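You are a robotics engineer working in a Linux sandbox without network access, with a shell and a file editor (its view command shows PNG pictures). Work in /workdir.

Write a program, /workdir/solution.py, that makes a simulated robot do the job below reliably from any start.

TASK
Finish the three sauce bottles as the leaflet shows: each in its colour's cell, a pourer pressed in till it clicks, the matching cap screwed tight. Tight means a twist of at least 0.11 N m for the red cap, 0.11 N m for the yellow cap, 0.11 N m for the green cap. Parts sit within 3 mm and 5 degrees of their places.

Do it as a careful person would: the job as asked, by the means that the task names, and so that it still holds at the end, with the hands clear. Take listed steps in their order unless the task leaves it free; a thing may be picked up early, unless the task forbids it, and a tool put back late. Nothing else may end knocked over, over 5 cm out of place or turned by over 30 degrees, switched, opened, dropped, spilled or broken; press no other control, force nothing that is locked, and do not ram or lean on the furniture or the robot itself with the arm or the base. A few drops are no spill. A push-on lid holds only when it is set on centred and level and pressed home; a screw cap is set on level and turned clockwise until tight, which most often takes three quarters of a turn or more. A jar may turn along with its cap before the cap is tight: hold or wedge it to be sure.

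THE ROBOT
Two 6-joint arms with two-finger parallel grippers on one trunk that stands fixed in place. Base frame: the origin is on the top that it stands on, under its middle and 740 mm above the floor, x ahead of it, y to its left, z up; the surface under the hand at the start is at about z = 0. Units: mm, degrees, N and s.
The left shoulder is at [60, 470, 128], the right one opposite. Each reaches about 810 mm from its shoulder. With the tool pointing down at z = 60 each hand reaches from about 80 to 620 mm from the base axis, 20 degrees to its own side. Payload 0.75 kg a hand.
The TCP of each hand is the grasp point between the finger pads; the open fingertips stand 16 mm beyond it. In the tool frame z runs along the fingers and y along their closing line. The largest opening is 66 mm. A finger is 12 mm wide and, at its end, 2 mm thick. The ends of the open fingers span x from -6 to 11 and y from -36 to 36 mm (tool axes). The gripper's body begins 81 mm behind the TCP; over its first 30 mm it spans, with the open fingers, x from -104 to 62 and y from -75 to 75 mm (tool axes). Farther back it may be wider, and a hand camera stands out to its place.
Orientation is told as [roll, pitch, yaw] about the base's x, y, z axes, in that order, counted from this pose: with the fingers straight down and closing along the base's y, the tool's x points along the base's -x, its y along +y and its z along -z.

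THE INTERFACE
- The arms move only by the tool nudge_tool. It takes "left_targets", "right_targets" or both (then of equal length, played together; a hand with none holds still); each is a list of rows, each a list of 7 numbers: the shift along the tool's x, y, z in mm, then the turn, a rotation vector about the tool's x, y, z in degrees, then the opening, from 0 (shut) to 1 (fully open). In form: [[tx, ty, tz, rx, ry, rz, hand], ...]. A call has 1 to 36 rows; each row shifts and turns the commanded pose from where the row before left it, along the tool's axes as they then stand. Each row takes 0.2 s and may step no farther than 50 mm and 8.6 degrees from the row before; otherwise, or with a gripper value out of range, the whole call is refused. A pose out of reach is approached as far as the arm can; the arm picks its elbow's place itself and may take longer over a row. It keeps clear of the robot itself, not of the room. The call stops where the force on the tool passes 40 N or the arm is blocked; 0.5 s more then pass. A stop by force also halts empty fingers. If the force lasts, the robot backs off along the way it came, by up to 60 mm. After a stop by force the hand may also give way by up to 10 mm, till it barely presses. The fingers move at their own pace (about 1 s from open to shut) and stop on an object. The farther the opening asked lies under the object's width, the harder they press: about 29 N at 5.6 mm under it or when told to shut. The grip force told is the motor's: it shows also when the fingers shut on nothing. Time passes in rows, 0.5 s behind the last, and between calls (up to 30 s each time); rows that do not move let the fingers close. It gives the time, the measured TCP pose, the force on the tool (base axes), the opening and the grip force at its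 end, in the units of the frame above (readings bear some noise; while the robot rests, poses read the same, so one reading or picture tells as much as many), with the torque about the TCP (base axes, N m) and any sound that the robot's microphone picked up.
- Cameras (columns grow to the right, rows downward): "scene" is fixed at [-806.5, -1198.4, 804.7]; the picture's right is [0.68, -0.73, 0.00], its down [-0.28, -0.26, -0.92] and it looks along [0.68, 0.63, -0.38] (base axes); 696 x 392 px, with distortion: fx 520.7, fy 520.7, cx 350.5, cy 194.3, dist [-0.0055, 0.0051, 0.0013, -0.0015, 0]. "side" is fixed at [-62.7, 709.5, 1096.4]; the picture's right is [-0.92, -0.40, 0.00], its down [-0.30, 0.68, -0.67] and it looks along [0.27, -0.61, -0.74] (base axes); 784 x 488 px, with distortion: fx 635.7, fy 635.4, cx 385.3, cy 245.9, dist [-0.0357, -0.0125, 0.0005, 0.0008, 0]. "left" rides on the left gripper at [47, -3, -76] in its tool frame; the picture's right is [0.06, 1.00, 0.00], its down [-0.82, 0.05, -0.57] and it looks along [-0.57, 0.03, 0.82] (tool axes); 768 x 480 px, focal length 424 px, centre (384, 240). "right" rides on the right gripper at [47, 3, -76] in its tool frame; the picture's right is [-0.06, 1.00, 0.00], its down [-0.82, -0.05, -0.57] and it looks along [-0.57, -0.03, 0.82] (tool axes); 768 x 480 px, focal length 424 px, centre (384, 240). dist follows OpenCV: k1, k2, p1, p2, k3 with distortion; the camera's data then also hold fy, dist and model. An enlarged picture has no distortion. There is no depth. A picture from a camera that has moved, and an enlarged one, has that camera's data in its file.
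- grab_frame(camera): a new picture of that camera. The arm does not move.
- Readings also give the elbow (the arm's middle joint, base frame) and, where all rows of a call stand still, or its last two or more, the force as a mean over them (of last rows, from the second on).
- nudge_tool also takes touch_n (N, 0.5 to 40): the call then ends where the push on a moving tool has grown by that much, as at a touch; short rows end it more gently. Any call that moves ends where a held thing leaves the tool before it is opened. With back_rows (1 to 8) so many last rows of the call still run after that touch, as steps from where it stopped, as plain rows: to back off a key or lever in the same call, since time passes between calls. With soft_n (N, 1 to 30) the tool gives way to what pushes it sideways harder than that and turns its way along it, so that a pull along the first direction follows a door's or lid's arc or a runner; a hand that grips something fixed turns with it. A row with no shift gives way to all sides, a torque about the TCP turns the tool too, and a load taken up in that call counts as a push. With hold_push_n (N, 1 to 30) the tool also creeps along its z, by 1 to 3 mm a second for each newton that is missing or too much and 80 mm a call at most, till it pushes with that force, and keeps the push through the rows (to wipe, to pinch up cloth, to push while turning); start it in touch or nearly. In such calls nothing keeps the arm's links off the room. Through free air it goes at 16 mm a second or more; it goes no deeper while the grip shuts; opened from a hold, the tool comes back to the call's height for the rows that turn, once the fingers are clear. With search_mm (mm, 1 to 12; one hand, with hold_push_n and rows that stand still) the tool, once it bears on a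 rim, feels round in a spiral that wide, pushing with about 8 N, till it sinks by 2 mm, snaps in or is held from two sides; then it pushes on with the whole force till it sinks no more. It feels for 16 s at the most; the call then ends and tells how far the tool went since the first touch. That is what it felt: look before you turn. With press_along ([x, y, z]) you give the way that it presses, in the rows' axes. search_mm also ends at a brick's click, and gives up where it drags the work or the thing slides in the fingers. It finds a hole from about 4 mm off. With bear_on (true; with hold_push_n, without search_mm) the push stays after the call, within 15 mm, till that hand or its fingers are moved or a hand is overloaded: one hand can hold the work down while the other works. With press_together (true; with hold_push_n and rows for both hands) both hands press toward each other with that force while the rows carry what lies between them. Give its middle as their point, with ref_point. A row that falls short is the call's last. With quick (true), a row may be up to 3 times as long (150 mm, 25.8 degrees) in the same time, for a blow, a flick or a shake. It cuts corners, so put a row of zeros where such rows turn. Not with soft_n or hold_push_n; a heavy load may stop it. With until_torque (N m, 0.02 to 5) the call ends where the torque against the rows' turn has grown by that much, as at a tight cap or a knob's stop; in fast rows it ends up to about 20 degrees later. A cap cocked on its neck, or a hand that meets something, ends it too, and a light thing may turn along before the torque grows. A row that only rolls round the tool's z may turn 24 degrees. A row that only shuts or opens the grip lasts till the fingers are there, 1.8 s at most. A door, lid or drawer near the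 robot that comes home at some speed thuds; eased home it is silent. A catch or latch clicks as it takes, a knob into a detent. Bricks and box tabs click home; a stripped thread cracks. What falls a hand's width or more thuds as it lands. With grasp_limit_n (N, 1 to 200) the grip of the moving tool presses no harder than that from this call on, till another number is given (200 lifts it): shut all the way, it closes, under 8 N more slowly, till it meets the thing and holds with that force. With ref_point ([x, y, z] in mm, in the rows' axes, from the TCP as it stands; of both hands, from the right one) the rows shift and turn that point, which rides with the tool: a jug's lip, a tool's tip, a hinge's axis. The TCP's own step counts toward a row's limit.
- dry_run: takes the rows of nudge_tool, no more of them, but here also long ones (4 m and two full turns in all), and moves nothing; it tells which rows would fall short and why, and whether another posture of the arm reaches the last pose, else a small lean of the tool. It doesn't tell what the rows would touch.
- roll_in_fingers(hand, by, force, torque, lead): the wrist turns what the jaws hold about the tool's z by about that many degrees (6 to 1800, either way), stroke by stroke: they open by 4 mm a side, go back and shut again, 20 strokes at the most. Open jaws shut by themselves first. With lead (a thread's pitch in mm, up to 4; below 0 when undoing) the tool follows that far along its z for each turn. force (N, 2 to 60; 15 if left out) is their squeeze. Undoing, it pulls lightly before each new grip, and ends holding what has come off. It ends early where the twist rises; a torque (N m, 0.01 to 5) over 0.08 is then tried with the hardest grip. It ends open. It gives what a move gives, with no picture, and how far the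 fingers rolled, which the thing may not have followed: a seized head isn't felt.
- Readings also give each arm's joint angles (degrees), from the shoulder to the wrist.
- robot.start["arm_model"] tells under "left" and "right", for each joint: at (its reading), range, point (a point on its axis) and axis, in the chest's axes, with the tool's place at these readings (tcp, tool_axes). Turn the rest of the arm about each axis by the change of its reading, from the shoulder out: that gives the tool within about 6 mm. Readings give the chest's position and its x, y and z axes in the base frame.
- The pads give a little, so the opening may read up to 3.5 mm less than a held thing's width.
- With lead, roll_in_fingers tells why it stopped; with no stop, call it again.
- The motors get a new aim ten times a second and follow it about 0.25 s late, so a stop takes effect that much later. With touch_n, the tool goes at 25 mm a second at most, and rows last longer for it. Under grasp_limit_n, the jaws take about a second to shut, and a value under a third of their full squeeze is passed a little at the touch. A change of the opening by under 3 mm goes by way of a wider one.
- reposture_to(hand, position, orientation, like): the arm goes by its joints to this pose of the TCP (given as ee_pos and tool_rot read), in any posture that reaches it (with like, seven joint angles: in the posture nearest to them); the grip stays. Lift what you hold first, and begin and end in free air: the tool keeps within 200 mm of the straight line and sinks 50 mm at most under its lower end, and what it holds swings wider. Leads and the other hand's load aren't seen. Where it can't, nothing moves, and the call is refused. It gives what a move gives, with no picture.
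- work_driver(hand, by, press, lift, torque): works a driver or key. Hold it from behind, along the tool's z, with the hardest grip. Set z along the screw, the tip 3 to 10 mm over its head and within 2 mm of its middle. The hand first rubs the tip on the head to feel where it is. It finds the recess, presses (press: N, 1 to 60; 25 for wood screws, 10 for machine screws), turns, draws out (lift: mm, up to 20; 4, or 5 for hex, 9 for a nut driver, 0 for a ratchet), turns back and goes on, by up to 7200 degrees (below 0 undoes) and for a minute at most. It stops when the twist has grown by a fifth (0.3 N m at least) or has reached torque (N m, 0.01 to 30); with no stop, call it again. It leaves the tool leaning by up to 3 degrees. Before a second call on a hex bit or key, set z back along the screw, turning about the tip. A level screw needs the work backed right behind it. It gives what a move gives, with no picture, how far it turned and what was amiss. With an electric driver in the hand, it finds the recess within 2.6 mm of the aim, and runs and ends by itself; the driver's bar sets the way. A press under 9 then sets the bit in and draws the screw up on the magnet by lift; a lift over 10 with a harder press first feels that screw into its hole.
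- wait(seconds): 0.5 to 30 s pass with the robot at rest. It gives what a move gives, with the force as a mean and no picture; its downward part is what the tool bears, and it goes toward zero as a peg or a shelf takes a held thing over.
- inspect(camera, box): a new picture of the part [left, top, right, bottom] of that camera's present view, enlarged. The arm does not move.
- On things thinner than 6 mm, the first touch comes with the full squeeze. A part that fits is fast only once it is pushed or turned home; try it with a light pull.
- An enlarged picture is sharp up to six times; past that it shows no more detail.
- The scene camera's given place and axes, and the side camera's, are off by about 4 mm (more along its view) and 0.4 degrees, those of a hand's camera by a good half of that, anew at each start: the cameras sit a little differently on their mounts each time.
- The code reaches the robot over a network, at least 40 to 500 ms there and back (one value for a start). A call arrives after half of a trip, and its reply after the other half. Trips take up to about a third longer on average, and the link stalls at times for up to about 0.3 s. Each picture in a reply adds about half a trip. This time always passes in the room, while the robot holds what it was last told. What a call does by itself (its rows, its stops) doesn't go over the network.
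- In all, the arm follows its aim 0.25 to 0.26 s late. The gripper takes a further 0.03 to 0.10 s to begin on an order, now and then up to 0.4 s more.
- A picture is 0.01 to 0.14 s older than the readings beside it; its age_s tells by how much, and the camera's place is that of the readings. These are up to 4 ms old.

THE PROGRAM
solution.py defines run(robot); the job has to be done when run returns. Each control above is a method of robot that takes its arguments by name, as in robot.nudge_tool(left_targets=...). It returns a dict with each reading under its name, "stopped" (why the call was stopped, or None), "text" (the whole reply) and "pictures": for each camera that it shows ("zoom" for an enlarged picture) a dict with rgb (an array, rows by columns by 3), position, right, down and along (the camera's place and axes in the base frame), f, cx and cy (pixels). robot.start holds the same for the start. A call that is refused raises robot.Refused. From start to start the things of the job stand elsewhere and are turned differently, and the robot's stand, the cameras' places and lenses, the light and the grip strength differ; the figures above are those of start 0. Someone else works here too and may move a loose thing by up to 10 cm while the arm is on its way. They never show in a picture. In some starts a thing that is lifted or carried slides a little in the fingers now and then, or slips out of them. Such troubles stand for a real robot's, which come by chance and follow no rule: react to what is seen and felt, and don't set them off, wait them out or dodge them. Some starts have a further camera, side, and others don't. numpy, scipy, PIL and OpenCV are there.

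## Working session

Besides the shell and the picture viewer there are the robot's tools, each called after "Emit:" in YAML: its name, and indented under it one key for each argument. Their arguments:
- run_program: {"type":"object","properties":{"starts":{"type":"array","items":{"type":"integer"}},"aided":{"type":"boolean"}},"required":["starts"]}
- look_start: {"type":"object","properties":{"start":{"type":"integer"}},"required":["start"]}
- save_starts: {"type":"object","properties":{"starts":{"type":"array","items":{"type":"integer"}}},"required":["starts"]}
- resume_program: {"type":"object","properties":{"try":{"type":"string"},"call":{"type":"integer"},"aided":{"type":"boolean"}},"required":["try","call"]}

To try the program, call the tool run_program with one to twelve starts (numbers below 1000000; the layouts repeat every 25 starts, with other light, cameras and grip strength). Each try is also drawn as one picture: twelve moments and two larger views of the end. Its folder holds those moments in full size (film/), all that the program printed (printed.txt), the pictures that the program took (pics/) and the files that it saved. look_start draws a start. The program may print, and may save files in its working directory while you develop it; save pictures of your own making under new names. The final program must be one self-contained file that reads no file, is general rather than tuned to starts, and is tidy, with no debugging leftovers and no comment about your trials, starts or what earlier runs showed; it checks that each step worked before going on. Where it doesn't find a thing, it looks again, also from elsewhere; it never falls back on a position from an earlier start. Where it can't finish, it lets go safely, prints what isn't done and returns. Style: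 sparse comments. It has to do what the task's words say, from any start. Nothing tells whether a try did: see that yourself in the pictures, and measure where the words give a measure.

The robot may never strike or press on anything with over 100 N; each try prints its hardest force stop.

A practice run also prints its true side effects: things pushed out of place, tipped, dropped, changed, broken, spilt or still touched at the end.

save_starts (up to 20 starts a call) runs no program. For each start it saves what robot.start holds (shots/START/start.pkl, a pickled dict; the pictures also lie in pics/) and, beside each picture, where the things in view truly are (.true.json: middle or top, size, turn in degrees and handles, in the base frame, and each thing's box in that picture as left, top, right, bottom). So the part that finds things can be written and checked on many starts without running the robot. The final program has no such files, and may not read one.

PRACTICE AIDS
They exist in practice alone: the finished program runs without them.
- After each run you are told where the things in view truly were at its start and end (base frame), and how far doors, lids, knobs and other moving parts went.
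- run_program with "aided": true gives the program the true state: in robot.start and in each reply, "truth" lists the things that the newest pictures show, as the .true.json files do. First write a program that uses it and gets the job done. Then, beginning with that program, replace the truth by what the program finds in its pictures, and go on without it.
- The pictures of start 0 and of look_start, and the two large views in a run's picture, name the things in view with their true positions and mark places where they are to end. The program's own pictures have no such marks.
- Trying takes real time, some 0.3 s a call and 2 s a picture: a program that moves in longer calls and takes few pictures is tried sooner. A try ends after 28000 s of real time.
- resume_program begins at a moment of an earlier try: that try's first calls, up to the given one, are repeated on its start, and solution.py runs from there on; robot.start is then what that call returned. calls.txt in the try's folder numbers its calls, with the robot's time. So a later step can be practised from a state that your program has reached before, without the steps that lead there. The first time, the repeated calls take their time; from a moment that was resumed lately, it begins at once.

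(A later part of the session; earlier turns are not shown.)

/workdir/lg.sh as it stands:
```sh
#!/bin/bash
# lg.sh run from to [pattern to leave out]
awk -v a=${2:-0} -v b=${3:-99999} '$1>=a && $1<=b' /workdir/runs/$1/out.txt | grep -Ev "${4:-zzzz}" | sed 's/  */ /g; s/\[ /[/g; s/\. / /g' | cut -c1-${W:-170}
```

```bash
cd /workdir; for s in 13 0 12; do echo == $s; grep -E 'TROUBLE|>> ' runs/014_start$s/out.txt | grep -v 'heard: snap' | grep -v 'until\|torque' | sed 's/  */ /g' | cut -c1-220 | head -20; done; echo; grep -h '< lower' runs/01[34]*/out.txt | awk '{printf "%s ", $5}'
```

```text
== 13
 126 296 ! advance TROUBLE it is not home
 139 329 . r 3 [306.8 -77.9 190.5] g 0.0 F [-1.4 -2.1 0.8] tz 0.02 q6 21.2 >> stopped in row 3 (right hand): the held thing left the tool; the commanded pose is now the measured one stopped in row 3 (right hand): the hel
 139 329 ! line_up TROUBLE it slipped out of the fingers
 139 329 ! enter TROUBLE it slipped out of the fingers
 139 329 ! advance TROUBLE it slipped out of the fingers
 188 434 ! find_again TROUBLE not found
 188 434 ! advance TROUBLE not found
 359 829 ! take TROUBLE it is not before the fingers
 359 829 ! advance TROUBLE it is not before the fingers
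 368 849 ! examine TROUBLE it is not where it was
 368 849 ! advance TROUBLE it is not where it was
 506 1165 ! advance TROUBLE it is not home
== 0
 193 400 . r 3 [ 171.8 -239.3 33.6] g 12.1 F [ 1.2 -4.8 -2.1] tz -0.03 q6 -9.0 >> stopped in row 2 (right hand): the force on the tool passed its limit at 40 N (the readings are from after the stop); the commanded pose i
== 12
 109 240 . r 13 [275.9 108.4 128.8] g 41.4 F [-10.7 -25. -8.9] tz -0.07 q6 -26.7 >> stopped in row 3 (right hand): the force on the tool passed its limit at 40 N (the readings are from after the stop); the commanded pose

24.47 0.25 21.71 0.29 4.67 4.91 7.87 8.29 23.79 0.34 22.24 0.67 29.06 20.13 0.44 4.13 5.73 3.85 7.87 7.87 9.28 24.29 0.39 26.28 0.47 25.73 -0.67 3.21 2.75 3.80 7.07 8.07 10.28 23.79 0.80 25.70 0.42 24.14 0.13 2.89 3.62 5.02 7.38 6.83 7.32 24.67 0.49 25.13 -0.30 24.37 0.05 4.16 3.37 3.95 7.99 8.05 8.68 21.48 0.16 25.35 -0.45 23.23 0.35 1.19 6.15 2.83 6.48 7.79 8.23 23.37 0.24 25.99 -1.48 23.29 0.11 2.55 2.82 2.21 7.98 7.51 7.65 24.52 0.48 20.58 5.79 23.91 0.88 24.63 0.46 3.68 2.82 0.93 12.26 7.18 7.08 8.03 23.59 0.29 23.85 0.06 23.56 0.48 7.10 6.60 6.69 6.65 3.04 7.04 24.02 0.69 25.33 0.38 22.94 1.26 3.71 2.84 3.16 6.71 7.30 7.75 24.07 0.16 23.35 0.15 24.06 0.24 3.57 4.37 3.46 9.86 8.49 7.16 24.34 0.53 32.32 31.46 23.98 0.98 22.96 0.55 4.25 1.89 3.52 7.43 7.90 7.41 26.20 1.17 22.18 0.31 24.36 0.57 3.56 1.11 3.70 7.51 7.42 7.17 
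```

```bash
cd /workdir; W=150 ./lg.sh 014_start13 85 192 'fit held|caddy |NONE' | grep -v '^ *1[4-8][0-9] [0-9]* \. ' | head -120
```

```text
 85 202  l 2 [216.1 76.1 84.9] g 59.7 F [0.1 -1 -0.9] tz -0.05 q6 15.0
 86 205  l 12 [216.9 76.8 152.9] g 59.7 F [0 1.5 -7.6] tz 0.05 q6 14.7
 86 205 < fasten True 
 86 205 > check left rbottle[216 78 68.] t0
 87 207  l 3 [187.9 104.2 217.5] g 65.6 F [0.1 0.9 -8.1] tz -0.06 q6 31.2
 89 212  l 17 [251.2 71.4 216.9] g 65.6 F [-8.9 12.5 -5.8] tz 0.06 q6 132.2
 91 215  l 6 [188.7 52.1 216.7] g 65.6 F [4.6 -13.2 2.8] tz 0.0 q6 124.3
 92 215 fit bottle 3 share 0.51 last 0.62 [-0.2 -0.6 -0.3 -0.5 -0 -0 ]
 92 215 fit bottle 3 share 0.52 last 0.64 [-0.2 -0.6 -6.1 -0.4 -0 -0 ]
 92 215 fit bottle 3 share 0.51 last 0.64 [-0.1 -0.6 -11.8 -0.4 -0.1 -0 ]
 92 215 < check True 
 92 215 < next_part gbottle[195 271 56.] t0 
 92 215 > finish gbottle[195 271 56.] t0
 92 215 > advance gbottle[195 271 56.] t0
 92 215 < choose [left hold(slant 7 w 42 [12.3 0 68.7]) T[198.3 269.4 70.1] z[12 -6 -99.]] 
 92 215 > examine left gbottle[195 271 56.] t0
 93 219  l 9 [187.6 225.3 208.8] g 65.6 F [5.9 -11.9 2.7] tz 0.06 q6 60.2
 95 224  l 14 [193.1 324.1 209.6] g 65.6 F [4.8 -7.4 4.4] tz 0.02 q6 -38.5
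 97 228  l 10 [265.4 259.7 198.8] g 65.6 F [-8.6 9.4 -5.9] tz 0.03 q6 -99.2
 98 228 best bottle ('0.50', array([-0.1, -0.6, 0.1, -0.4, 0.2, -0 ]), 'T[195.6 270.8 0.4] z[0 0 100.]')
 98 228 < examine [v94 v96 v98] 
 98 228 < choose [left hold(slant 7 w 42 [12.3 0 68.7]) T[198.5 269.2 70.2] z[11 -6 -99.]] 
 98 228 > take left gbottle[196 271 56.] t0 hold(slant 7 w 42 [12.3 0 68.7]) T[198.5 269.2 70.2] z[11 -6 -99.] [v94 v96 v98]
 99 233  l 18 [189 274.9 155.1] g 59.5 F [6.3 -9.4 3.6] tz 0.05 q6 31.5
 100 233 fit bottle 4 share 0.53 last 0.61 [-0.1 0 -0.1 0.1 0.1 -0.1]
 101 236  l 7 [191.3 275.3 140.5] g 59.5 F [-0.7 0.4 5.2] tz 0.03 q6 31.0
 101 236 settle 1 [0.7 -0.5 -1.3 0.1 0.3 0.5]
 102 240  l 14 [198.7 269.3 69.9] g 59.5 F [-0.1 -1.9 6.1] tz 0.05 q6 31.1
 103 242  l 3 [199.2 269.5 69.4] g 41.6 F [-0.1 -0.2 11.1] tz 0.01 q6 31.0
 103 242 > lift left
 104 244 truth green sauce bottle [191.0, 272.0, 87.0] 60.0 0
 104 244  l 7 [198.6 271.6 100.3] g 41.6 F [-0.2 -1.2 -12.9] tz -0.03 q6 29.9
 105 244 hold T[12.8 0.1 67.3] z[-12 -0 -99.]
 105 244 < lift v105 
 105 244 > enter left T[310.8 -46.1 80.7] z[7 -10 -99.]
 105 244 > line_up left T[310.8 -46.1 80.7] z[7 -10 -99.]
 106 244 hold T[12.7 0.1 67.3] z[-12 -0 -99.]
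 107 252 truth green sauce bottle [360.0, 28.0, 163.0] 37.0 2
 107 252  l 10 [365 26.2 175.5] g 41.6 F [-15.4 21.5 -11.1] tz 0.02 q6 1.9
 108 252 hold T[12.9 0.1 67.4] z[-12 -0 -99.]
 108 252 < sight_place T[308 -42.3 12.2] z[0 -0 100.] 
 109 257 truth green sauce bottle [365.0, 17.0, 134.0] 37.0 1
 109 257  l 2 [369.8 15.5 147.2] g 41.6 F [4.3 -5 4.2] tz 0.0 q6 1.8
 110 257 hold T[12.9 0.3 67.4] z[-12 -0 -99.]
 110 257 < sight_place T[308.2 -42.5 12.1] z[0 0 100.] 
 111 260 truth green sauce bottle [301.0, -44.0, 124.0] 37.0 1
 111 260  l 4 [305.5 -45.9 137.2] g 41.6 F [-12.2 28.1 -9.8] tz -0.06 q6 11.2
 112 262 truth green sauce bottle [308.0, -41.0, 105.0] 37.0 1
 112 262  l 7 [312.4 -42.6 123.3] g 42.0 F [0.8 -5.3 2.8] tz 0.06 q6 10.1
 113 264 truth green sauce bottle [301.0, -43.0, 104.0] 37.0 1
 113 264  l 7 [305.7 -44.1 123.2] g 41.6 F [2 -6.6 3.7] tz -0.03 q6 11.0
 114 267  l 7 [307.1 -44.4 124.3] g 41.6 F [0 -2.1 3 ] tz 0.01 q6 10.8
 114 267 settle 3 [-0.8 -0.1 1.4 -0.1 -0.1 -0 ]
 115 267 hold T[12.8 0.3 73.1] z[-11 -0 -99.]
 115 267 < line_up T[311 -46.1 80.6] z[7 -10 -99.] cpu 8
 116 271 truth green sauce bottle [303.0, -42.0, 83.0] 37.0 0
 116 271  l 11 [308.1 -43.7 101.7] g 41.6 F [3.5 -8 3.5] tz 0.01 q6 10.7
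 116 271 < lower 20.58 
 116 271 < enter T[311 -46.1 80.6] z[7 -10 -99.] cpu 8
 116 271 > fasten left T[311 -46.1 80.6] z[7 -10 -99.]
 117 274 truth green sauce bottle [304.0, -43.0, 68.0] 37.0 0
 117 274  l 9 [308.8 -44.9 86.9] g 41.6 F [8.3 -16.9 14.6] tz -0.02 q6 11.0
 117 274 < lower 5.79 
 117 274 > let_go left
 118 275  l 2 [308.2 -45.8 88.2] g 41.6 F [-9.4 21.6 -6.2] tz -0.01 q6 11.2
 119 278  l 2 [307.8 -45.6 88.2] g 59.7 F [-1.4 4 -0.9] tz 0.0 q6 11.2
 120 281  l 12 [301.5 -40.1 150.8] g 59.7 F [-0.1 1.8 -7.6] tz -0.01 q6 11.2
 120 281 < fasten False 
 120 281 > check left gbottle[308 -43 68.] t0
 121 284  l 9 [302.1 3.3 215 ] g 65.6 F [15.7 -21.6 7.8] tz -0.12 q6 53.1
 123 288  l 10 [251.6 -47.3 210.4] g 65.6 F [7.4 -25.2 7.8] tz 0.0 q6 128.7
 125 296  l 33 [345.4 -7.9 207.1] g 65.6 F [-14.7 20 -9.6] tz 0.11 q6 -130.1
 126 296 fit bottle 3 share 0.48 last 0.61 [-0 -0.3 0.7 0.2 -0.2 0.1]
 126 296 fit bottle 3 share 0.49 last 0.61 [0 -0.3 -5.2 0.2 -0.3 0.1]
 126 296 fit bottle 3 share 0.49 last 0.60 [0.1 -0.3 -11.2 0.2 -0.3 0.1]
 126 296 < check True 
 126 296 ! advance TROUBLE it is not home
 126 296 > free_hands gbottle[308 -43 69.] t0
 127 298  l 2 [345.7 -8.9 207.7] g 65.6 F [3.2 -3.2 1.8] tz -0.07 q6 -130.1
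 128 300  l 2 [345.7 -9.1 207.7] g 65.6 F [6.1 -7.2 4.3] tz -0.07 q6 -130.1
 129 302  l 7 [344.9 5 244.5] g 65.6 F [-1.7 1 -8 ] tz 0.05 q6 -129.6
 129 302 > advance gbottle[308 -43 69.] t0
 129 302 < choose [right hold(slant 0 w 42 [3.5 0 68.7]) T[310.8 -40.8 81.8] z[0 0 -100.]] 
 129 302 < choose [right hold(slant 0 w 42 [3.5 0 68.7]) T[310.8 -40.8 81.8] z[0 0 -100.]] 
 129 302 > take right gbottle[308 -43 69.] t0 hold(slant 0 w 42 [3.5 0 68.7]) T[310.8 -40.8 81.8] z[0 0 -100.] []
 130 308  l 26 [224.1 434.9 284 ] g 65.6 F [8.2 -1.2 6.9] tz -0.06 q6 11.1
 131 312  r 13 [305.4 -41.7 152.1] g 60.0 F [-8.8 -17.4 -5.2] tz 0.04 q6 23.5
 133 315  r 7 [309.5 -45.2 153.9] g 60.0 F [2.4 4 5.2] tz -0.03 q6 23.5
 133 315 settle 1 [0 -0.1 1.4 0.2 -0.4 -0.3]
 134 319  r 15 [309.6 -44.6 82.1] g 60.0 F [1.5 4.6 5.7] tz -0.02 q6 23.1
 135 320  r 3 [309.5 -44.7 80.5] g 41.4 F [5.5 9.8 11.5] tz -0.05 q6 23.1
 135 320 > lift right
 136 324 truth green sauce bottle [304.0, -44.0, 118.0] 37.0 0
 136 324  r 11 [310.2 -44.8 130.9] g 41.4 F [-1.1 -3.1 -10.8] tz -0.01 q6 23.0
 137 324 hold T[4.3 -0.2 69.1] z[-0 0 -100.]
 137 324 < lift v137 
 137 324 > enter right T[311.7 -39.8 81.4] z[-0 0 -100.]
 137 324 > line_up right T[311.7 -39.8 81.4] z[-0 0 -100.]
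 138 324 hold T[4.1 -0.2 68.7] z[1 0 -100.]
 139 329 truth green sauce bottle [302.0, -52.0, 88.0] 37.0 11
 139 329  r 3 [306.8 -77.9 190.5] g 0.0 F [-1.4 -2.1 0.8] tz 0.02 q6 21.2 >> stopped in row 3 (right hand): the held thing left the tool; the commande
 139 329 ! line_up TROUBLE it slipped out of the fingers
 139 329 ! enter TROUBLE it slipped out of the fingers
 139 329 ! advance TROUBLE it slipped out of the fingers
 139 329 > free_hands gbottle
 140 330  r 2 [306.8 -77.7 190.4] g 0.0 F [-1.8 -2.6 1.2] tz 0.0 q6 21.2
 141 332  r 2 [306 -77 190.4] g 60.6 F [-2.4 -2.5 0.8] tz -0.02 q6 21.2
 142 335  r 7 [308 -76.3 222.7] g 60.6 F [-10.6 -16.8 -10.9] tz -0.01 q6 21.2
 142 335 > advance gbottle
 142 335 > find_again gbottle
 143 337  r 7 [281.5 -80.1 250.3] g 65.9 F [-13.5 -18.6 -12.5] tz -0.05 q6 62.4
 145 341  r 14 [385.4 -169.6 221.4] g 65.9 F [-5.3 -3.7 -0.4] tz -0.1 q6 -45.3
 147 345  r 9 [265.6 -196 226.5] g 65.9 F [10.2 7.5 6.4] tz 0.13 q6 12.6
 149 348  r 8 [192.9 -107 218.6] g 65.9 F [-2.4 -15.6 -8.3] tz 0.16 q6 22.0
 150 348 > find gbottle
 150 348 > survey
 151 358  r 12 [220.8 -435.2 280 ] g 65.9 F [7.8 3.6 6.5] tz -0.02 q6 13.1
 152 359  l 3 [175.6 468.7 290.9] g 65.6 F [6.7 -1.5 8.4] tz -0.03 q6 -0.2
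 154 364  l 17 [396.3 478.5 290.1] g 65.6 F [-14.2 -3.6 -9.8] tz 0.1 q6 108.3
 156 367  l 7 [282.8 348.5 291.4] g 65.6 F [10.3 -4.4 8.2] tz -0.03 q6 117.4
```

```bash
cd /workdir; W=150 ./lg.sh 014_start13 139 520 'fit held|caddy |NONE|^ *[0-9]+ +[0-9]+ +\. ' | grep -E 'green sauce|gbottle|TROUBLE|ycap|yellow cap|screw|tighten|stroke|check|fit  *cap' | head -90
```

```text
 139 329 truth green sauce bottle [302.0, -52.0, 88.0] 37.0 11
 139 329 ! line_up TROUBLE it slipped out of the fingers
 139 329 ! enter TROUBLE it slipped out of the fingers
 139 329 ! advance TROUBLE it slipped out of the fingers
 139 329 > free_hands gbottle
 142 335 > advance gbottle
 142 335 > find_again gbottle
 150 348 > find gbottle
 188 434 > find ycap
 188 434 > find gbottle
 188 434 ! find_again TROUBLE not found
 188 434 ! advance TROUBLE not found
 188 434 > free_hands gbottle
 261 615 truth green sauce bottle [304.0, -44.0, 68.0] 37.0 0
 264 622 > check left ybottle[262 18 68.] t0
 270 632 < check True 
 270 632 < next_part gbottle 
 270 632 > finish gbottle
 270 632 > advance gbottle
 270 632 > find_again gbottle
 279 652 > find gbottle
 279 652 > examine right gbottle[308 -43 68.] t1
 285 667 > take right gbottle[309 -43 68.] t0 hold(slant 0 w 42 [3.5 0 68.7]) T[306.5 -40.2 80.5] z[0 -1 -100.] [v281 v283 v285]
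 291 685 truth green sauce bottle [304.0, -46.0, 121.0] 37.0 0
 294 691 truth green sauce bottle [384.0, -10.0, 169.0] 37.0 7
 296 695 truth green sauce bottle [371.0, 1.0, 139.0] 37.0 6
 298 698 truth green sauce bottle [304.0, -39.0, 128.0] 37.0 0
 299 700 truth green sauce bottle [304.0, -45.0, 111.0] 37.0 0
 300 702 truth green sauce bottle [304.0, -43.0, 108.0] 37.0 1
 301 705 truth green sauce bottle [305.0, -42.0, 112.0] 37.0 0
 304 711 truth green sauce bottle [303.0, -43.0, 92.0] 37.0 0
 305 714 truth green sauce bottle [304.0, -43.0, 68.0] 37.0 0
 308 721 > check right gbottle[308 -43 68.] t0
 314 732 < check True 
 345 794 > check right ypourer[261 17 127.] t0
 351 805 < check True 
 359 829 ! take TROUBLE it is not before the fingers
 359 829 ! advance TROUBLE it is not before the fingers
 368 849 ! examine TROUBLE it is not where it was
 368 849 ! advance TROUBLE it is not where it was
 414 951 > check right gpourer[309 -42 127.] t0
 420 962 < check True 
 448 1020 > check right rpourer[215 78 127.] t0
 454 1036 < check True 
 454 1036 < next_part ycap[200 -198 18.] t0 
 454 1036 > finish ycap[200 -198 18.] t0
 454 1036 > advance ycap[200 -198 18.] t0
 454 1036 > examine right ycap[200 -198 18.] t0
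 460 1050 > take right ycap[200 -198 19.] t0 hold(slant 0 w 31 [0 0 22.7]) T[200 -198.1 24.2] z[0 0 -100.] [v456 v458 v460]
 462 1057 fit cap 4 share 0.88 last 0.81 [-0.3 -0.3 0.4 -0.1 0.1 0.3]
 466 1067 truth yellow cap [195.0, -199.0, 46.0] 133.0 0
 469 1077 truth yellow cap [278.0, -19.0, 217.0] -65.0 1
 471 1082 truth yellow cap [281.0, -30.0, 187.0] -65.0 0
 473 1084 truth yellow cap [256.0, 17.0, 168.0] -66.0 1
 474 1086 truth yellow cap [257.0, 18.0, 158.0] -65.0 0
 475 1088 truth yellow cap [255.0, 20.0, 156.0] -65.0 0
 476 1091 truth yellow cap [256.0, 18.0, 159.0] -65.0 0
 478 1096 truth yellow cap [256.0, 18.0, 137.0] -65.0 1
 479 1098 truth yellow cap [258.0, 19.0, 132.0] -65.0 1
 479 1098 > screw right
 479 1098 > stroke right
 479 1098 < stroke [-165 165.] 
 484 1125 truth yellow cap [252.0, 13.0, 131.0] 11.0 4
 485 1126 truth yellow cap [258.0, 18.0, 130.0] 23.0 1
 487 1131 > tighten right 0.07
 497 1146 truth yellow cap [256.0, 20.0, 130.0] -22.0 2
 497 1146 < tighten True 
 497 1146 < screw True 
 499 1149 truth yellow cap [258.0, 17.0, 129.0] -21.0 0
 500 1152 > check right ycap[261 18 126.] t0
 506 1165 fit cap 3 share 0.77 last 0.78 [0.6 -0.4 4.6 0.1 -0.3 1.4]
 506 1165 fit cap 3 share 0.76 last 0.78 [0.6 -0.3 -1.2 0.1 -0.2 1.5]
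 506 1165 fit cap 3 share 0.76 last 0.79 [0.5 -0.3 -7.1 0.1 -0.3 1.5]
 506 1165 < check False 
 506 1165 ! advance TROUBLE it is not home
 506 1165 > free_hands ycap[262 18 131.] t0
 509 1171 > advance ycap[262 18 131.] t0
 509 1171 > take right ycap[262 18 131.] t0 hold(slant 0 w 31 [0 0 22.7]) T[261.6 17.5 136.1] z[0 0 -100.] []
 515 1184 > screw right
 515 1184 > stroke right
 515 1184 < stroke [-165 165.] 
```

```bash
cd /workdir; W=130 ./lg.sh 014_start13 477 545 'fit held|caddy |NONE' | sed 's/>> stopped in row \([0-9]*\) (right hand)/STOP\1/'
```

```text
 477 1091 hold T[-0.1 0 23 ] z[0 0 -100.]
 477 1091 < line_up T[260.8 18.4 131.7] z[0 -0 -100.] cpu 6
 478 1096 truth yellow cap [256.0, 18.0, 137.0] -65.0 1
 478 1096  r 18 [260.4 14.6 143.8] g 30.0 F [4.1 10.9 6 ] tz -0.01 q6 -148.7
 478 1096 < lower 12.26 
 479 1098 truth yellow cap [258.0, 19.0, 132.0] -65.0 1
 479 1098  r 6 [262.6 15.5 138.7] g 30.0 F [-5.6 -14.5 15.1] tz -0.02 q6 -148.7
 479 1098 < lower 7.18 
 479 1098 < enter T[260.8 18.4 131.7] z[0 -0 -100.] cpu 7
 479 1098 > fasten right T[260.8 18.4 131.7] z[0 -0 -100.]
 479 1098 > screw right
 479 1098 > stroke right
 479 1098 < stroke [-165 165.] 
 480 1106 truth white pourer [259.0, 20.0, 127.0] 1
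 480 1106  r 21 [263.1 13.3 134.2] g 29.6 F [-0.5 -1.5 18.5] tz 0.09 q6 -49.4
 481 1111  r 21 [260.8 15.2 132 ] g 29.5 F [-1.2 -3.1 16.6] tz 0.07 q6 50.5
 482 1115  r 19 [260.9 15.9 130.3] g 29.5 F [4.3 8.5 18.8] tz 0.06 q6 145.3
 483 1117  r 2 [260.4 15.1 118.3] g 41.5 F [2.6 5.4 5.8] tz 0.04 q6 145.7
 484 1125 truth white pourer [252.0, 14.0, 128.0] 4
 484 1125 truth yellow cap [252.0, 13.0, 131.0] 11.0 4
 484 1125  r 36 [274.4 14.1 116.3] g 42.5 F [5.5 -0.9 0.8] tz -0.32 q6 -139.3
 485 1126 truth yellow cap [258.0, 18.0, 130.0] 23.0 1
 485 1126  r 3 [264.2 16.6 119.6] g 41.8 F [0.3 1.7 4 ] tz 0.0 q6 -164.4
 486 1128  r 3 [262.7 16.3 119.1] g 29.7 F [1.1 2.2 6.5] tz -0.03 q6 -164.7
 487 1131  r 21 [262.8 16 119.2] g 29.6 F [-3.8 -5.4 -3 ] tz -0.05 q6 -133.2 STOP9: the torque grew by 
 487 1131 > tighten right 0.07
 488 1133  r 3 [262.7 16.1 119.2] g 29.6 F [-3.2 -7.6 -4.3] tz 0.03 q6 -132.5
 489 1134  r 3 [262.7 16.1 119.2] g 29.6 F [-2.1 -2.5 -1 ] tz 0.16 q6 -131.3
 490 1136  r 3 [262.7 16.1 119.2] g 29.6 F [0.6 1 -0.5] tz 0.16 q6 -130.0
 491 1137  r 3 [262.7 16 119.2] g 29.6 F [3.4 6.9 3.5] tz 0.15 q6 -128.4
 492 1139  r 3 [262.7 15.9 119.2] g 29.6 F [7 15 4.9] tz 0.14 q6 -127.2
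 493 1140  r 3 [262.7 15.9 119.2] g 29.6 F [7 14.1 4.9] tz 0.17 q6 -125.7
 494 1142  r 3 [262.7 15.9 119.2] g 29.6 F [-1 -2.6 -1 ] tz 0.22 q6 -124.0
 495 1143  r 3 [262.7 15.9 119.2] g 29.6 F [0.4 1 -0.4] tz 0.19 q6 -122.7
 496 1145  r 3 [262.6 15.9 119.3] g 29.6 F [-3 -11 -5.4] tz 0.28 q6 -121.1
 497 1146 truth yellow cap [256.0, 20.0, 130.0] -22.0 2
 497 1146  r 3 [262.6 15.9 119.3] g 29.7 F [-2.9 -12.5 -5.8] tz 0.34 q6 -119.7
 497 1146 < tighten True 
 497 1146 < screw True 
 497 1146 > let_go right
 498 1147  r 2 [262.7 16.1 119.3] g 29.7 F [4.2 9.5 6.3] tz -0.04 q6 -120.1
 499 1149 truth yellow cap [258.0, 17.0, 129.0] -21.0 0
 499 1149  r 2 [263 16.1 119.4] g 45.7 F [-1.6 -6.9 -2.7] tz 0.01 q6 -120.1
 500 1152  r 7 [263 16.6 154.8] g 45.7 F [-9.6 -25.5 -9 ] tz 0.02 q6 -120.1
 500 1152 < fasten True 
 500 1152 > check right ycap[261 18 126.] t0
 501 1154  r 6 [260.6 15.7 235.8] g 65.7 F [5.4 14.9 4.7] tz -0.04 q6 -146.7
 503 1159  r 17 [235.8 -16.3 222.9] g 65.7 F [4.5 16.9 4 ] tz 0.07 q6 -20.6
 505 1165  r 22 [217.7 13.4 219.7] g 65.7 F [3.5 13.3 3.1] tz -0.08 q6 131.2
 506 1165 fit cap 3 share 0.77 last 0.78 [0.6 -0.4 4.6 0.1 -0.3 1.4]
 506 1165 fit cap 3 share 0.76 last 0.78 [0.6 -0.3 -1.2 0.1 -0.2 1.5]
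 506 1165 fit cap 3 share 0.76 last 0.79 [0.5 -0.3 -7.1 0.1 -0.3 1.5]
 506 1165 < check False 
 506 1165 ! advance TROUBLE it is not home
 506 1165 > free_hands ycap[262 18 131.] t0
 507 1167  r 2 [217.4 13.1 216.6] g 65.7 F [3.7 15 6.9] tz -0.11 q6 131.0
 508 1169  r 2 [217.3 13.1 216.5] g 65.7 F [2.8 12.8 5.6] tz -0.14 q6 131.0
 509 1171  r 7 [206.7 2.9 256.9] g 65.7 F [-0.2 -2.4 -8.7] tz 0.06 q6 130.1
 509 1171 > advance ycap[262 18 131.] t0
 509 1171 < choose [right hold(slant 0 w 31 [0 0 22.7]) T[261.6 17.5 136.1] z[0 0 -100.]] 
 509 1171 < choose [right hold(slant 0 w 31 [0 0 22.7]) T[261.6 17.5 136.1] z[0 0 -100.]] 
 509 1171 > take right ycap[262 18 131.] t0 hold(slant 0 w 31 [0 0 22.7]) T[261.6 17.5 136.1] z[0 0 -100.] []
 510 1176  r 18 [261 14.9 182.2] g 46.8 F [-11.1 -26.8 -9.8] tz -0.07 q6 -1.7
 512 1179  r 7 [260.2 11.9 176.8] g 46.8 F [3.1 6.9 7.8] tz 0.03 q6 -2.2
 512 1179 settle 1 [-0.6 -0.9 1 0.3 -0.1 0.2]
 513 1181  r 9 [261 14.2 139.4] g 46.8 F [5.1 12.6 7.5] tz 0.01 q6 -2.2
 514 1182  r 1 [261.5 13.4 136.5] g 46.8 F [9 21.5 5.2] tz 0.02 q6 -1.8
 515 1184  r 3 [261.1 13.2 134.9] g 29.8 F [4.4 10.1 1 ] tz 0.03 q6 -1.8
 515 1184 > fasten right T[261.6 17.5 136.1] z[0 0 -100.]
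 515 1184 > screw right
 515 1184 > stroke right
 515 1184 < stroke [-165 165.] 
 516 1191  r 21 [261.1 12.6 135.5] g 29.8 F [-2.2 -6 -1.5] tz 0.07 q6 97.6
 517 1194  r 10 [261.2 12.5 133.5] g 29.8 F [1.9 7.7 -0.2] tz 0.03 q6 144.9
 518 1196  r 2 [261.4 12.5 133.7] g 41.6 F [-2 -5.8 -1.8] tz 0.01 q6 144.9
 519 1204  r 36 [262 11.2 134.9] g 41.6 F [4.7 14.6 1.6] tz -0.06 q6 -140.4
 520 1205  r 3 [262.1 11.6 139.9] g 41.6 F [-5.8 -15.9 -8 ] tz 0.0 q6 -164.2
 521 1207  r 3 [262 12.6 139.8] g 30.5 F [9.8 21.1 8.3] tz -0.03 q6 -164.3
 522 1213  r 21 [261.9 11.3 139.5] g 30.5 F [-1.5 -5 0.7] tz 0.02 q6 -64.9
 523 1218  r 21 [260 11.3 138.6] g 30.0 F [-8 -17.2 -4.8] tz 0.05 q6 34.8
 524 1222  r 21 [259.5 12.6 138.9] g 29.9 F [-2.1 -7.2 0.7] tz -0.02 q6 91.7 STOP13: the torque grew by
 524 1222 > tighten right 0.03
 525 1224  r 3 [259.4 12.6 138.8] g 29.9 F [-2.2 -5.5 0.2] tz 0.02 q6 92.5
 526 1225  r 3 [259.3 12.7 138.8] g 29.9 F [-6.6 -14.4 -1.2] tz 0.22 q6 93.5
 527 1227  r 3 [259.1 12.9 138.9] g 29.5 F [-2.7 -5.2 0.1] tz 0.24 q6 95.2
 528 1228  r 3 [259 12.9 138.9] g 29.5 F [1 -0.8 0.2] tz 0.26 q6 96.4
 529 1230 truth yellow cap [257.0, 16.0, 126.0] -62.0 1
 529 1230  r 3 [258.8 12.9 138.3] g 29.4 F [-7.6 -20.1 -6.3] tz 0.21 q6 98.0
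 530 1231  r 3 [258.8 13.2 138 ] g 29.4 F [3.2 8.2 2.2] tz 0.27 q6 99.6
 531 1232  r 3 [258.8 13.2 138 ] g 29.4 F [3 9.4 2.5] tz 0.23 q6 100.9
 532 1234  r 3 [258.8 13.2 138 ] g 29.4 F [0.7 0.9 0 ] tz 0.26 q6 102.4
 533 1236  r 3 [258.9 13.2 138.1] g 29.4 F [-1.1 -3.3 0.1] tz 0.26 q6 103.9
 534 1237  r 3 [258.7 13 138.3] g 29.4 F [-7.7 -18.2 -5.3] tz 0.33 q6 105.2
 534 1237 < tighten True 
 534 1237 < screw True 
 534 1237 > let_go right
 535 1238  r 2 [258.8 12.9 138.3] g 29.4 F [-1 -2.1 -0.3] tz -0.01 q6 104.9
 536 1240  r 2 [258.9 12.8 138.5] g 45.6 F [-4.5 -12.7 -5.6] tz -0.02 q6 104.8
 537 1242  r 7 [258.9 11.8 172.7] g 45.6 F [-10.7 -23.9 -9.6] tz 0.0 q6 104.8
 537 1242 < fasten True 
 537 1242 > check right ycap[261 18 126.] t0
 538 1245  r 8 [256.8 16 232.9] g 65.6 F [10.6 23.8 10.9] tz 0.07 q6 148.7
 540 1250  r 17 [260.4 -30.4 219.2] g 65.6 F [11 18.6 8.2] tz 0.08 q6 21.7
 542 1256  r 22 [288 -9.4 218.7] g 65.6 F [-6.4 -12.1 -3.7] tz 0.03 q6 -128.2
 543 1256 fit cap 3 share 0.69 last 0.69 [1.1 -0.1 1.1 -0.3 -0.4 -0.2]
 543 1256 fit cap 3 share 0.69 last 0.69 [1.2 -0.1 -4.8 -0.4 -0.5 -0.5]
 543 1256 fit cap 3 share 0.67 last 0.66 [1.2 -0.1 -10.6 -0.4 -0.4 0.2]
 543 1256 < check True 
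 543 1256 < next_part gcap[199 -350 18.] t0 
 543 1256 > finish gcap[199 -350 18.] t0
 543 1256 > advance gcap[199 -350 18.] t0
 543 1256 < choose [right hold(slant 0 w 31 [0 0 22.7]) T[199.5 -349.9 23 ] z[0 -0 -100.]] 
 543 1256 > examine right gcap[199 -350 18.] t0
 544 1263  r 22 [178.7 -331.5 123.9] g 65.6 F [5.8 9 0.1] tz 0.04 q6 24.6
```

```bash
cd /workdir; cat > exp/sc.py <<'E'
import sys,glob,re
for f in sorted(glob.glob('/workdir/runs/%s*/out.txt'%sys.argv[1])):
    on=False
    for l in open(f):
        if '< lower' in l: low=float(l.split()[4])
        m=re.search(r' \. [lr] (\d+) \[ *(\S+) +(\S+) +(\S+) *\] g (\S+).* tz (\S+) q6 (\S+)',l)
        if m: p=[float(x) for x in m.groups()]
        if '> screw' in l: on=True; p0=p; s=[]; tz=[]
        elif on and m:
            if p[0]>3 or p[4]>35: s.append('%s%.0f(%.0f)'%('o' if p[4]>35 else '',p[3]-p0[3]+low,((p[1]-p0[1])**2+(p[2]-p0[2])**2)**.5))
            else: tz.append(p[5])
        elif on and '< screw' in l: on=False; print(f.split('/')[-2][2:].replace('_start','s'),'%.0f:'%low,*s,'|',len(tz),tz[-2:])
E
python3 exp/sc.py 01[34]
```

```text
3s0 8: 7(1) 6(2) o5(1) o-3(1) o-2(1) -2(1) -4(0) -3(1) o-3(1) o-6(1) o-5(1) -5(1) -5(1) -6(1) | 6 [0.32, 0.41]
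3s0 8: 6(1) 5(1) o2(1) o1(0) o1(1) -0(2) -0(3) -3(1) o-3(1) o-5(1) o-1(1) -0(1) -2(2) -2(4) | 7 [0.28, 0.24]
3s1 8: 7(3) 6(3) 5(2) o3(1) o-0(2) o-1(2) -2(2) -2(3) -3(2) o-3(2) o-2(2) o-2(2) -3(2) -3(3) | 8 [0.32, 0.35]
3s1 8: 6(1) 6(1) 4(1) o-0(2) o-3(2) o-4(2) -4(3) -5(2) -5(2) o-5(2) o-5(2) o-6(2) -6(2) -6(2) | 13 [0.25, 0.3]
3s1 9: 8(1) 7(1) 6(1) o-0(1) o-2(2) o-2(2) -3(1) -3(1) -3(1) o-3(2) o-4(2) o-4(2) -4(2) -4(2) | 7 [0.3, 0.38]
3s14 7: 6(1) 5(1) 4(1) o-0(2) o-3(3) o-4(2) -4(2) -5(2) -5(2) o-5(2) o-6(3) o-6(3) -6(3) -6(2) | 9 [0.28, 0.34]
3s14 8: 7(1) 6(2) 5(2) o5(2) o2(3) o2(3) 1(2) 1(1) 0(1) o-0(2) o-2(3) o-1(3) -1(2) -1(2) | 4 [0.29, 0.45]
3s14 10: 9(0) 8(1) 7(1) o7(1) o-3(1) o-3(2) -4(2) -5(2) -5(2) o-5(2) o-6(2) o-6(2) -6(2) -6(2) | 7 [0.26, 0.3]
3s4 7: 6(1) 5(2) 4(2) o1(1) o-3(1) o-3(1) -4(2) -4(2) -5(1) o-5(1) o-5(1) o-5(1) -5(1) -6(2) | 11 [0.36, 0.45]
3s4 7: 5(2) 5(2) 4(2) o1(2) o-3(2) o-3(2) -4(2) -4(2) -5(2) o-5(2) o-5(3) o-5(2) -6(3) -6(2) -6(2) | 18 [0.37, 0.54]
3s4 7: 6(1) 5(2) o-2(1) o-4(0) o-4(1) -4(2) -4(1) -5(0) o-4(1) o-8(1) o-8(1) -9(1) -8(2) -8(2) | 14 [0.26, 0.29]
3s9 8: 7(1) 6(1) 5(1) o1(2) o-2(3) o-2(3) -2(2) -3(1) -4(1) o-4(1) o-4(2) o-4(2) -4(2) -5(1) | 4 [0.28, 0.32]
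3s9 8: 7(0) 6(0) 5(0) o0(1) o-2(2) o-2(2) -3(1) -3(2) -4(1) o-4(2) o-5(2) o-5(2) -5(1) -5(1) | 4 [0.16, 0.46]
3s9 9: 7(0) 6(0) 5(0) o-1(1) o-4(3) o-4(3) -4(3) -5(2) -5(2) o-5(2) o-6(4) o-6(4) -6(3) -6(2) | 5 [0.35, 0.48]
4s0 6: 7(1) 8(2) 7(2) o6(2) o8(1) o9(1) 12(1) 8(2) 10(2) o12(1) o13(1) o12(2) 12(2) 12(2) | 9 [0.26, 0.48]
4s0 8: 7(1) 6(2) 6(2) o2(2) o1(1) o-2(1) -2(2) -3(1) -3(1) o-2(1) o-4(1) o-4(1) -3(2) -4(2) | 9 [0.24, 0.39]
4s0 8: 8(0) 6(3) 4(1) o4(1) o-1(1) o0(0) -2(1) 0(3) -4(0) o-7(1) o-0(1) o-2(1) -1(2) -3(3) -3(2) | 7 [0.25, 0.35]
4s12 8: 7(1) 6(1) 5(0) o5(1) o-4(3) o-4(3) -4(2) -5(1) -5(1) o-5(2) o-6(3) o-6(3) -6(2) -6(1) | 4 [0.22, 0.45]
4s12 8: 6(2) 6(1) 4(1) o4(1) o-1(1) o-2(2) -3(2) -3(1) -4(1) o-4(1) o-5(2) o-5(2) -6(1) -6(2) | 4 [0.21, 0.59]
4s12 8: 7(2) 6(1) 5(1) o5(1) o-0(2) o-1(1) -1(1) -1(2) -2(2) o-3(1) o-1(1) o-2(1) -3(1) -3(2) | 4 [0.2, 0.42]
4s13 7: 3(2) 0(2) -1(2) o-13(2) o-15(12) o-12(2) -12(1) | 11 [0.28, 0.34]
4s13 7: 8(1) 6(1) o6(1) o7(2) o12(2) 12(2) 11(2) 11(2) | 11 [0.26, 0.33]
4s13 7: 6(2) 5(1) 4(2) o4(2) o-1(2) o-1(2) -2(2) -3(2) -3(1) o-4(1) o-5(1) o-5(1) -6(1) -6(2) | 5 [0.34, 0.36]
4s13 8: 7(2) 6(3) 5(2) o1(2) o-2(4) o-2(4) -3(3) -3(3) -4(3) o-4(3) o-4(3) o-4(3) -4(3) -5(3) | 10 [0.26, 0.37]
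4s16 7: 6(3) 5(2) 3(2) o1(2) o-2(2) o-2(2) -2(2) -3(2) -4(2) o-4(2) o-5(3) o-5(3) -5(2) -5(3) | 5 [0.35, 0.5]
4s2 7: 6(2) 5(1) 4(1) o1(0) o-2(1) o-2(1) -2(2) -3(2) -4(2) o-4(2) o-4(1) o-4(1) -4(2) -5(2) | 5 [0.31, 0.33]
4s2 7: 6(0) 5(0) 4(0) o1(1) o-3(2) o-3(1) -4(2) -4(2) -5(1) o-5(2) o-6(1) o-6(1) -6(2) -7(1) | 5 [0.23, 0.4]
4s2 8: 7(1) 6(1) 5(1) o-0(2) o-2(2) o-2(2) -3(2) -3(2) -4(2) o-4(2) o-5(2) o-5(3) -5(2) -5(2) | 5 [0.38, 0.56]
4s3 10: 8(2) 10(2) 8(2) o10(2) o12(2) o10(2) 10(2) 12(2) 10(2) o12(2) o11(2) o13(2) 17(2) 15(2) | 9 [0.31, 0.36]
4s3 8: 8(2) 7(2) 6(2) o-0(2) o-3(2) o-3(2) -5(2) -5(2) -5(1) o-6(1) o-7(2) o-7(2) -6(2) -7(1) | 8 [0.35, 0.31]
4s3 7: 6(1) 5(1) 4(2) o-0(1) o-4(1) o-4(1) -5(2) -5(2) -6(2) o-6(0) o-7(1) o-7(2) -6(1) -6(1) | 5 [0.29, 0.35]
4s5 7: 7(1) 6(2) 5(1) o1(1) o-2(1) o-2(2) -2(1) -3(2) -4(1) o-4(1) o-4(2) o-4(2) -4(1) -4(1) | 10 [0.33, 0.4]
4s5 8: 7(1) 6(1) 4(1) o1(1) o-3(1) o-3(1) -3(2) -4(2) -4(1) o-4(1) o-4(1) o-4(1) -4(1) -5(1) | 5 [0.29, 0.31]
4s5 7: 7(1) 6(1) 4(1) o0(1) o-5(2) o-5(2) -5(1) -6(1) -7(1) o-7(1) o-7(2) o-7(2) -7(2) -8(1) | 19 [0.38, 0.71]
4s7 8: 6(2) 6(2) 5(1) o1(1) o-3(1) o-3(1) -4(1) -5(1) -6(2) o-6(2) o-5(2) o-5(2) -6(1) -6(2) | 7 [0.36, 0.47]
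4s7 7: 6(1) 5(1) 4(1) o3(1) o-1(1) o-1(1) -2(1) -3(1) -3(0) o-4(0) o-2(1) o-2(1) -3(0) -3(1) | 7 [0.26, 0.52]
4s7 7: 6(1) 5(1) 4(1) o1(1) o-1(2) o-1(2) -2(2) -3(1) -3(1) o-3(2) o-3(1) o-3(1) -4(1) -4(1) | 14 [0.27, 0.36]
```

```bash
cd /workdir; W=150 ./lg.sh 014_start0 186 200 'fit held|caddy |NONE'; echo; W=150 ./lg.sh 014_start12 100 116 'fit held|caddy |NONE'
```

```text
 186 385 best pourer ('0.76', array([0.4, 0.2, 0.4, -0.7, -2.3, -3.5]), 'T[172.5 -242.6 0.8] z[-2 3 100.]')
 186 385 < examine [v182 v184 v186] 
 186 385 < choose [right hold(slant 15 w 13 [8.4 0 28.1]) T[172.2 -241 30.1] z[12 21 -97.]] 
 186 385 > take right ypourer[172 -242 13.] t1 hold(slant 15 w 13 [8.4 0 28.1]) T[172.2 -241 30.1] z[12 21 -97.] [v182 v184 v186]
 187 391  r 22 [170 -247.6 67.8] g 26.8 F [4.7 8.5 -0.2] tz -0.07 q6 -5.4
 188 391 fit pourer 4 share 0.79 last 0.75 [-0.1 0.3 0.4 1.9 0.5 0.1]
 189 393  r 7 [169.8 -245.3 53.6] g 26.8 F [0.4 -2.7 5.1] tz -0.03 q6 -11.6
 190 395  r 7 [171.7 -244.2 56.4] g 26.8 F [0.4 0 7.8] tz -0.04 q6 -10.8
 191 397  r 7 [171.2 -244.3 55.5] g 26.8 F [-0.4 -2.1 5.1] tz 0.1 q6 -10.9
 191 397 settle 3 [0.6 0.4 -0.4 -0.4 0.2 -0 ]
 192 399  r 5 [171.9 -239.6 34.2] g 26.8 F [0.2 -0.1 6.8] tz 0.01 q6 -10.3
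 193 400  r 3 [171.8 -239.3 33.6] g 12.1 F [1.2 -4.8 -2.1] tz -0.03 q6 -9.0 >> stopped in row 2 (right hand): the force on the tool passed its limit a
 193 400 > lift right
 194 402 truth white pourer [175.0, -243.0, 43.0] 4
 194 402  r 7 [172.6 -240.7 63.9] g 12.1 F [1.8 1.9 -9.9] tz 0.0 q6 -8.6
 195 402 hold T[7 0.2 28.4] z[-26 -0 -97.]
 195 402 < lift v195 
 195 402 > enter right T[338.2 35.6 144.5] z[13 22 -97.]
 195 402 > line_up right T[338.2 35.6 144.5] z[13 22 -97.]
 196 402 hold T[6.8 0.2 28.3] z[-25 -0 -97.]
 197 408 truth white pourer [301.0, 40.0, 191.0] 3
 197 408  r 12 [299.3 41.1 213.4] g 12.1 F [-9.3 -20.6 -9.9] tz 0.08 q6 -1.1
 198 408 hold T[6.7 0.3 29.3] z[-24 -0 -97.]
 198 408 top bottle share 0.79 [0.3 0 0 ]
 198 408 < sight_place T[337.8 35.6 115.1] z[-0 -0 100.] 
 199 412 truth white pourer [366.0, 11.0, 166.0] 4
 199 412  r 3 [364.3 12 187.8] g 12.1 F [12.6 21.2 5.9] tz -0.03 q6 -7.9
 200 412 hold T[6.7 0.1 29.3] z[-24 -0 -97.]
 200 412 top bottle share 1.00 [0.7 -0 0 ]
 200 412 < sight_place T[337.7 36.1 115.3] z[0 0 100.] 

 100 223  r 17 [281.8 88.6 145.5] g 59.7 F [-8.1 -15.1 -2.4] tz -0.09 q6 -29.7
 101 223 fit bottle 4 share 0.62 last 0.63 [0 -0.3 0.4 -0.1 -0 -0.2]
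 102 226  r 7 [282.1 92.7 150.7] g 59.7 F [-0.4 -0.2 4.1] tz 0.02 q6 -29.6
 103 228  r 7 [282.9 93 146 ] g 59.7 F [2.7 3 6 ] tz 0.08 q6 -29.2
 103 228 settle 2 [1.2 -0.1 0.2 -0.1 -0.2 0 ]
 104 232  r 15 [282 117.8 79.4] g 59.7 F [-8.6 -20 0.3] tz 0.08 q6 -29.1
 105 233  r 3 [281.5 119.8 79.3] g 41.4 F [-3.2 -8.3 0.8] tz -0.01 q6 -29.2
 105 233 > lift right
 106 236 truth yellow sauce bottle [280.0, 116.0, 118.0] -87.0 1
 106 236  r 12 [279.2 119.9 131.1] g 41.4 F [-11.2 -26 -7.9] tz -0.06 q6 -26.5
 107 236 hold T[27.8 -0.1 66.3] z[-37 0 -93.]
 107 236 < lift v107 
 107 236 > enter right T[377.4 -111.6 84.2] z[-9 36 -93.]
 107 236 > line_up right T[377.4 -111.6 84.2] z[-9 36 -93.]
 108 236 hold T[27.7 -0.2 66.7] z[-37 0 -93.]
 109 240 truth yellow sauce bottle [276.0, 104.0, 115.0] -87.0 3
 109 240  r 13 [275.9 108.4 128.8] g 41.4 F [-10.7 -25 -8.9] tz -0.07 q6 -26.7 >> stopped in row 3 (right hand): the force on the tool passed its limi
 110 242 truth yellow sauce bottle [275.0, 103.0, 144.0] -87.0 3
 110 242  r 5 [273.8 107.5 157 ] g 41.4 F [12.1 26.9 4.1] tz 0.02 q6 -25.8
 111 247 truth yellow sauce bottle [296.0, -173.0, 175.0] -76.0 1
 111 247  r 20 [294.9 -168.2 190.1] g 41.4 F [-0.1 1.2 2.8] tz 0.13 q6 -68.4
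 112 247 hold T[27.4 -0.4 67.2] z[-37 0 -93.]
 112 247 < sight_place T[377.7 -112.9 12.5] z[-0 -0 100.] 
 113 250 truth yellow sauce bottle [286.0, -159.0, 137.0] -76.0 1
 113 250  r 3 [284.8 -155 151.8] g 41.4 F [2.4 0.2 4.5] tz 0.17 q6 -67.7
 114 250 hold T[27.1 -0.3 67.2] z[-36 0 -93.]
 114 250 < sight_place T[378 -112.6 12.4] z[-0 -0 100.] 
 115 252 truth yellow sauce bottle [379.0, -112.0, 126.0] -76.0 1
 115 252  r 4 [379 -108.5 141.2] g 41.4 F [-12.7 -9.4 -5.2] tz -0.15 q6 -69.3
 116 254 truth yellow sauce bottle [382.0, -114.0, 112.0] -76.0 2
 116 254  r 7 [381.8 -110.6 127.8] g 41.4 F [2.6 0.3 3.9] tz 0.11 q6 -70.3
```

```bash
cd /workdir; ls -la /tmp/views_* /tmp/held_* 2>/dev/null; df -h /tmp /workdir | cat; grep -h END runs/01[34]*/out.txt
```

```text
-rw-r--r-- 1 agent agent  44868963 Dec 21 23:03 /tmp/held_013_start1.pkl
-rw-r--r-- 1 agent agent  41034950 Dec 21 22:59 /tmp/held_013_start14.pkl
-rw-r--r-- 1 agent agent  36644754 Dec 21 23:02 /tmp/held_013_start4.pkl
-rw-r--r-- 1 agent agent  43670677 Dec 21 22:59 /tmp/held_013_start9.pkl
-rw-r--r-- 1 agent agent 135715518 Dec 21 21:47 /tmp/views_011_start4.pkl
Filesystem      Size  Used Avail Use% Mounted on
/dev/vda        252G  4.1G   78G   6% /
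/dev/vda        252G  4.1G   78G   6% /
 397   884 END 6 cpu 151
 609  1546 END 9 cpu 162
 526  1120 END 9 cpu 132
 463   908 END 9 cpu 91
 567  1288 END 9 cpu 133
 538  1237 END 9 cpu 233
 480  1099 END 9 cpu 164
 684  1653 END 9 cpu 185
 819  2300 END 5 cpu 518
 495  1112 END 9 cpu 125
 536  1228 END 9 cpu 187
 501  1022 END 9 cpu 116
 500  1217 END 9 cpu 146
```

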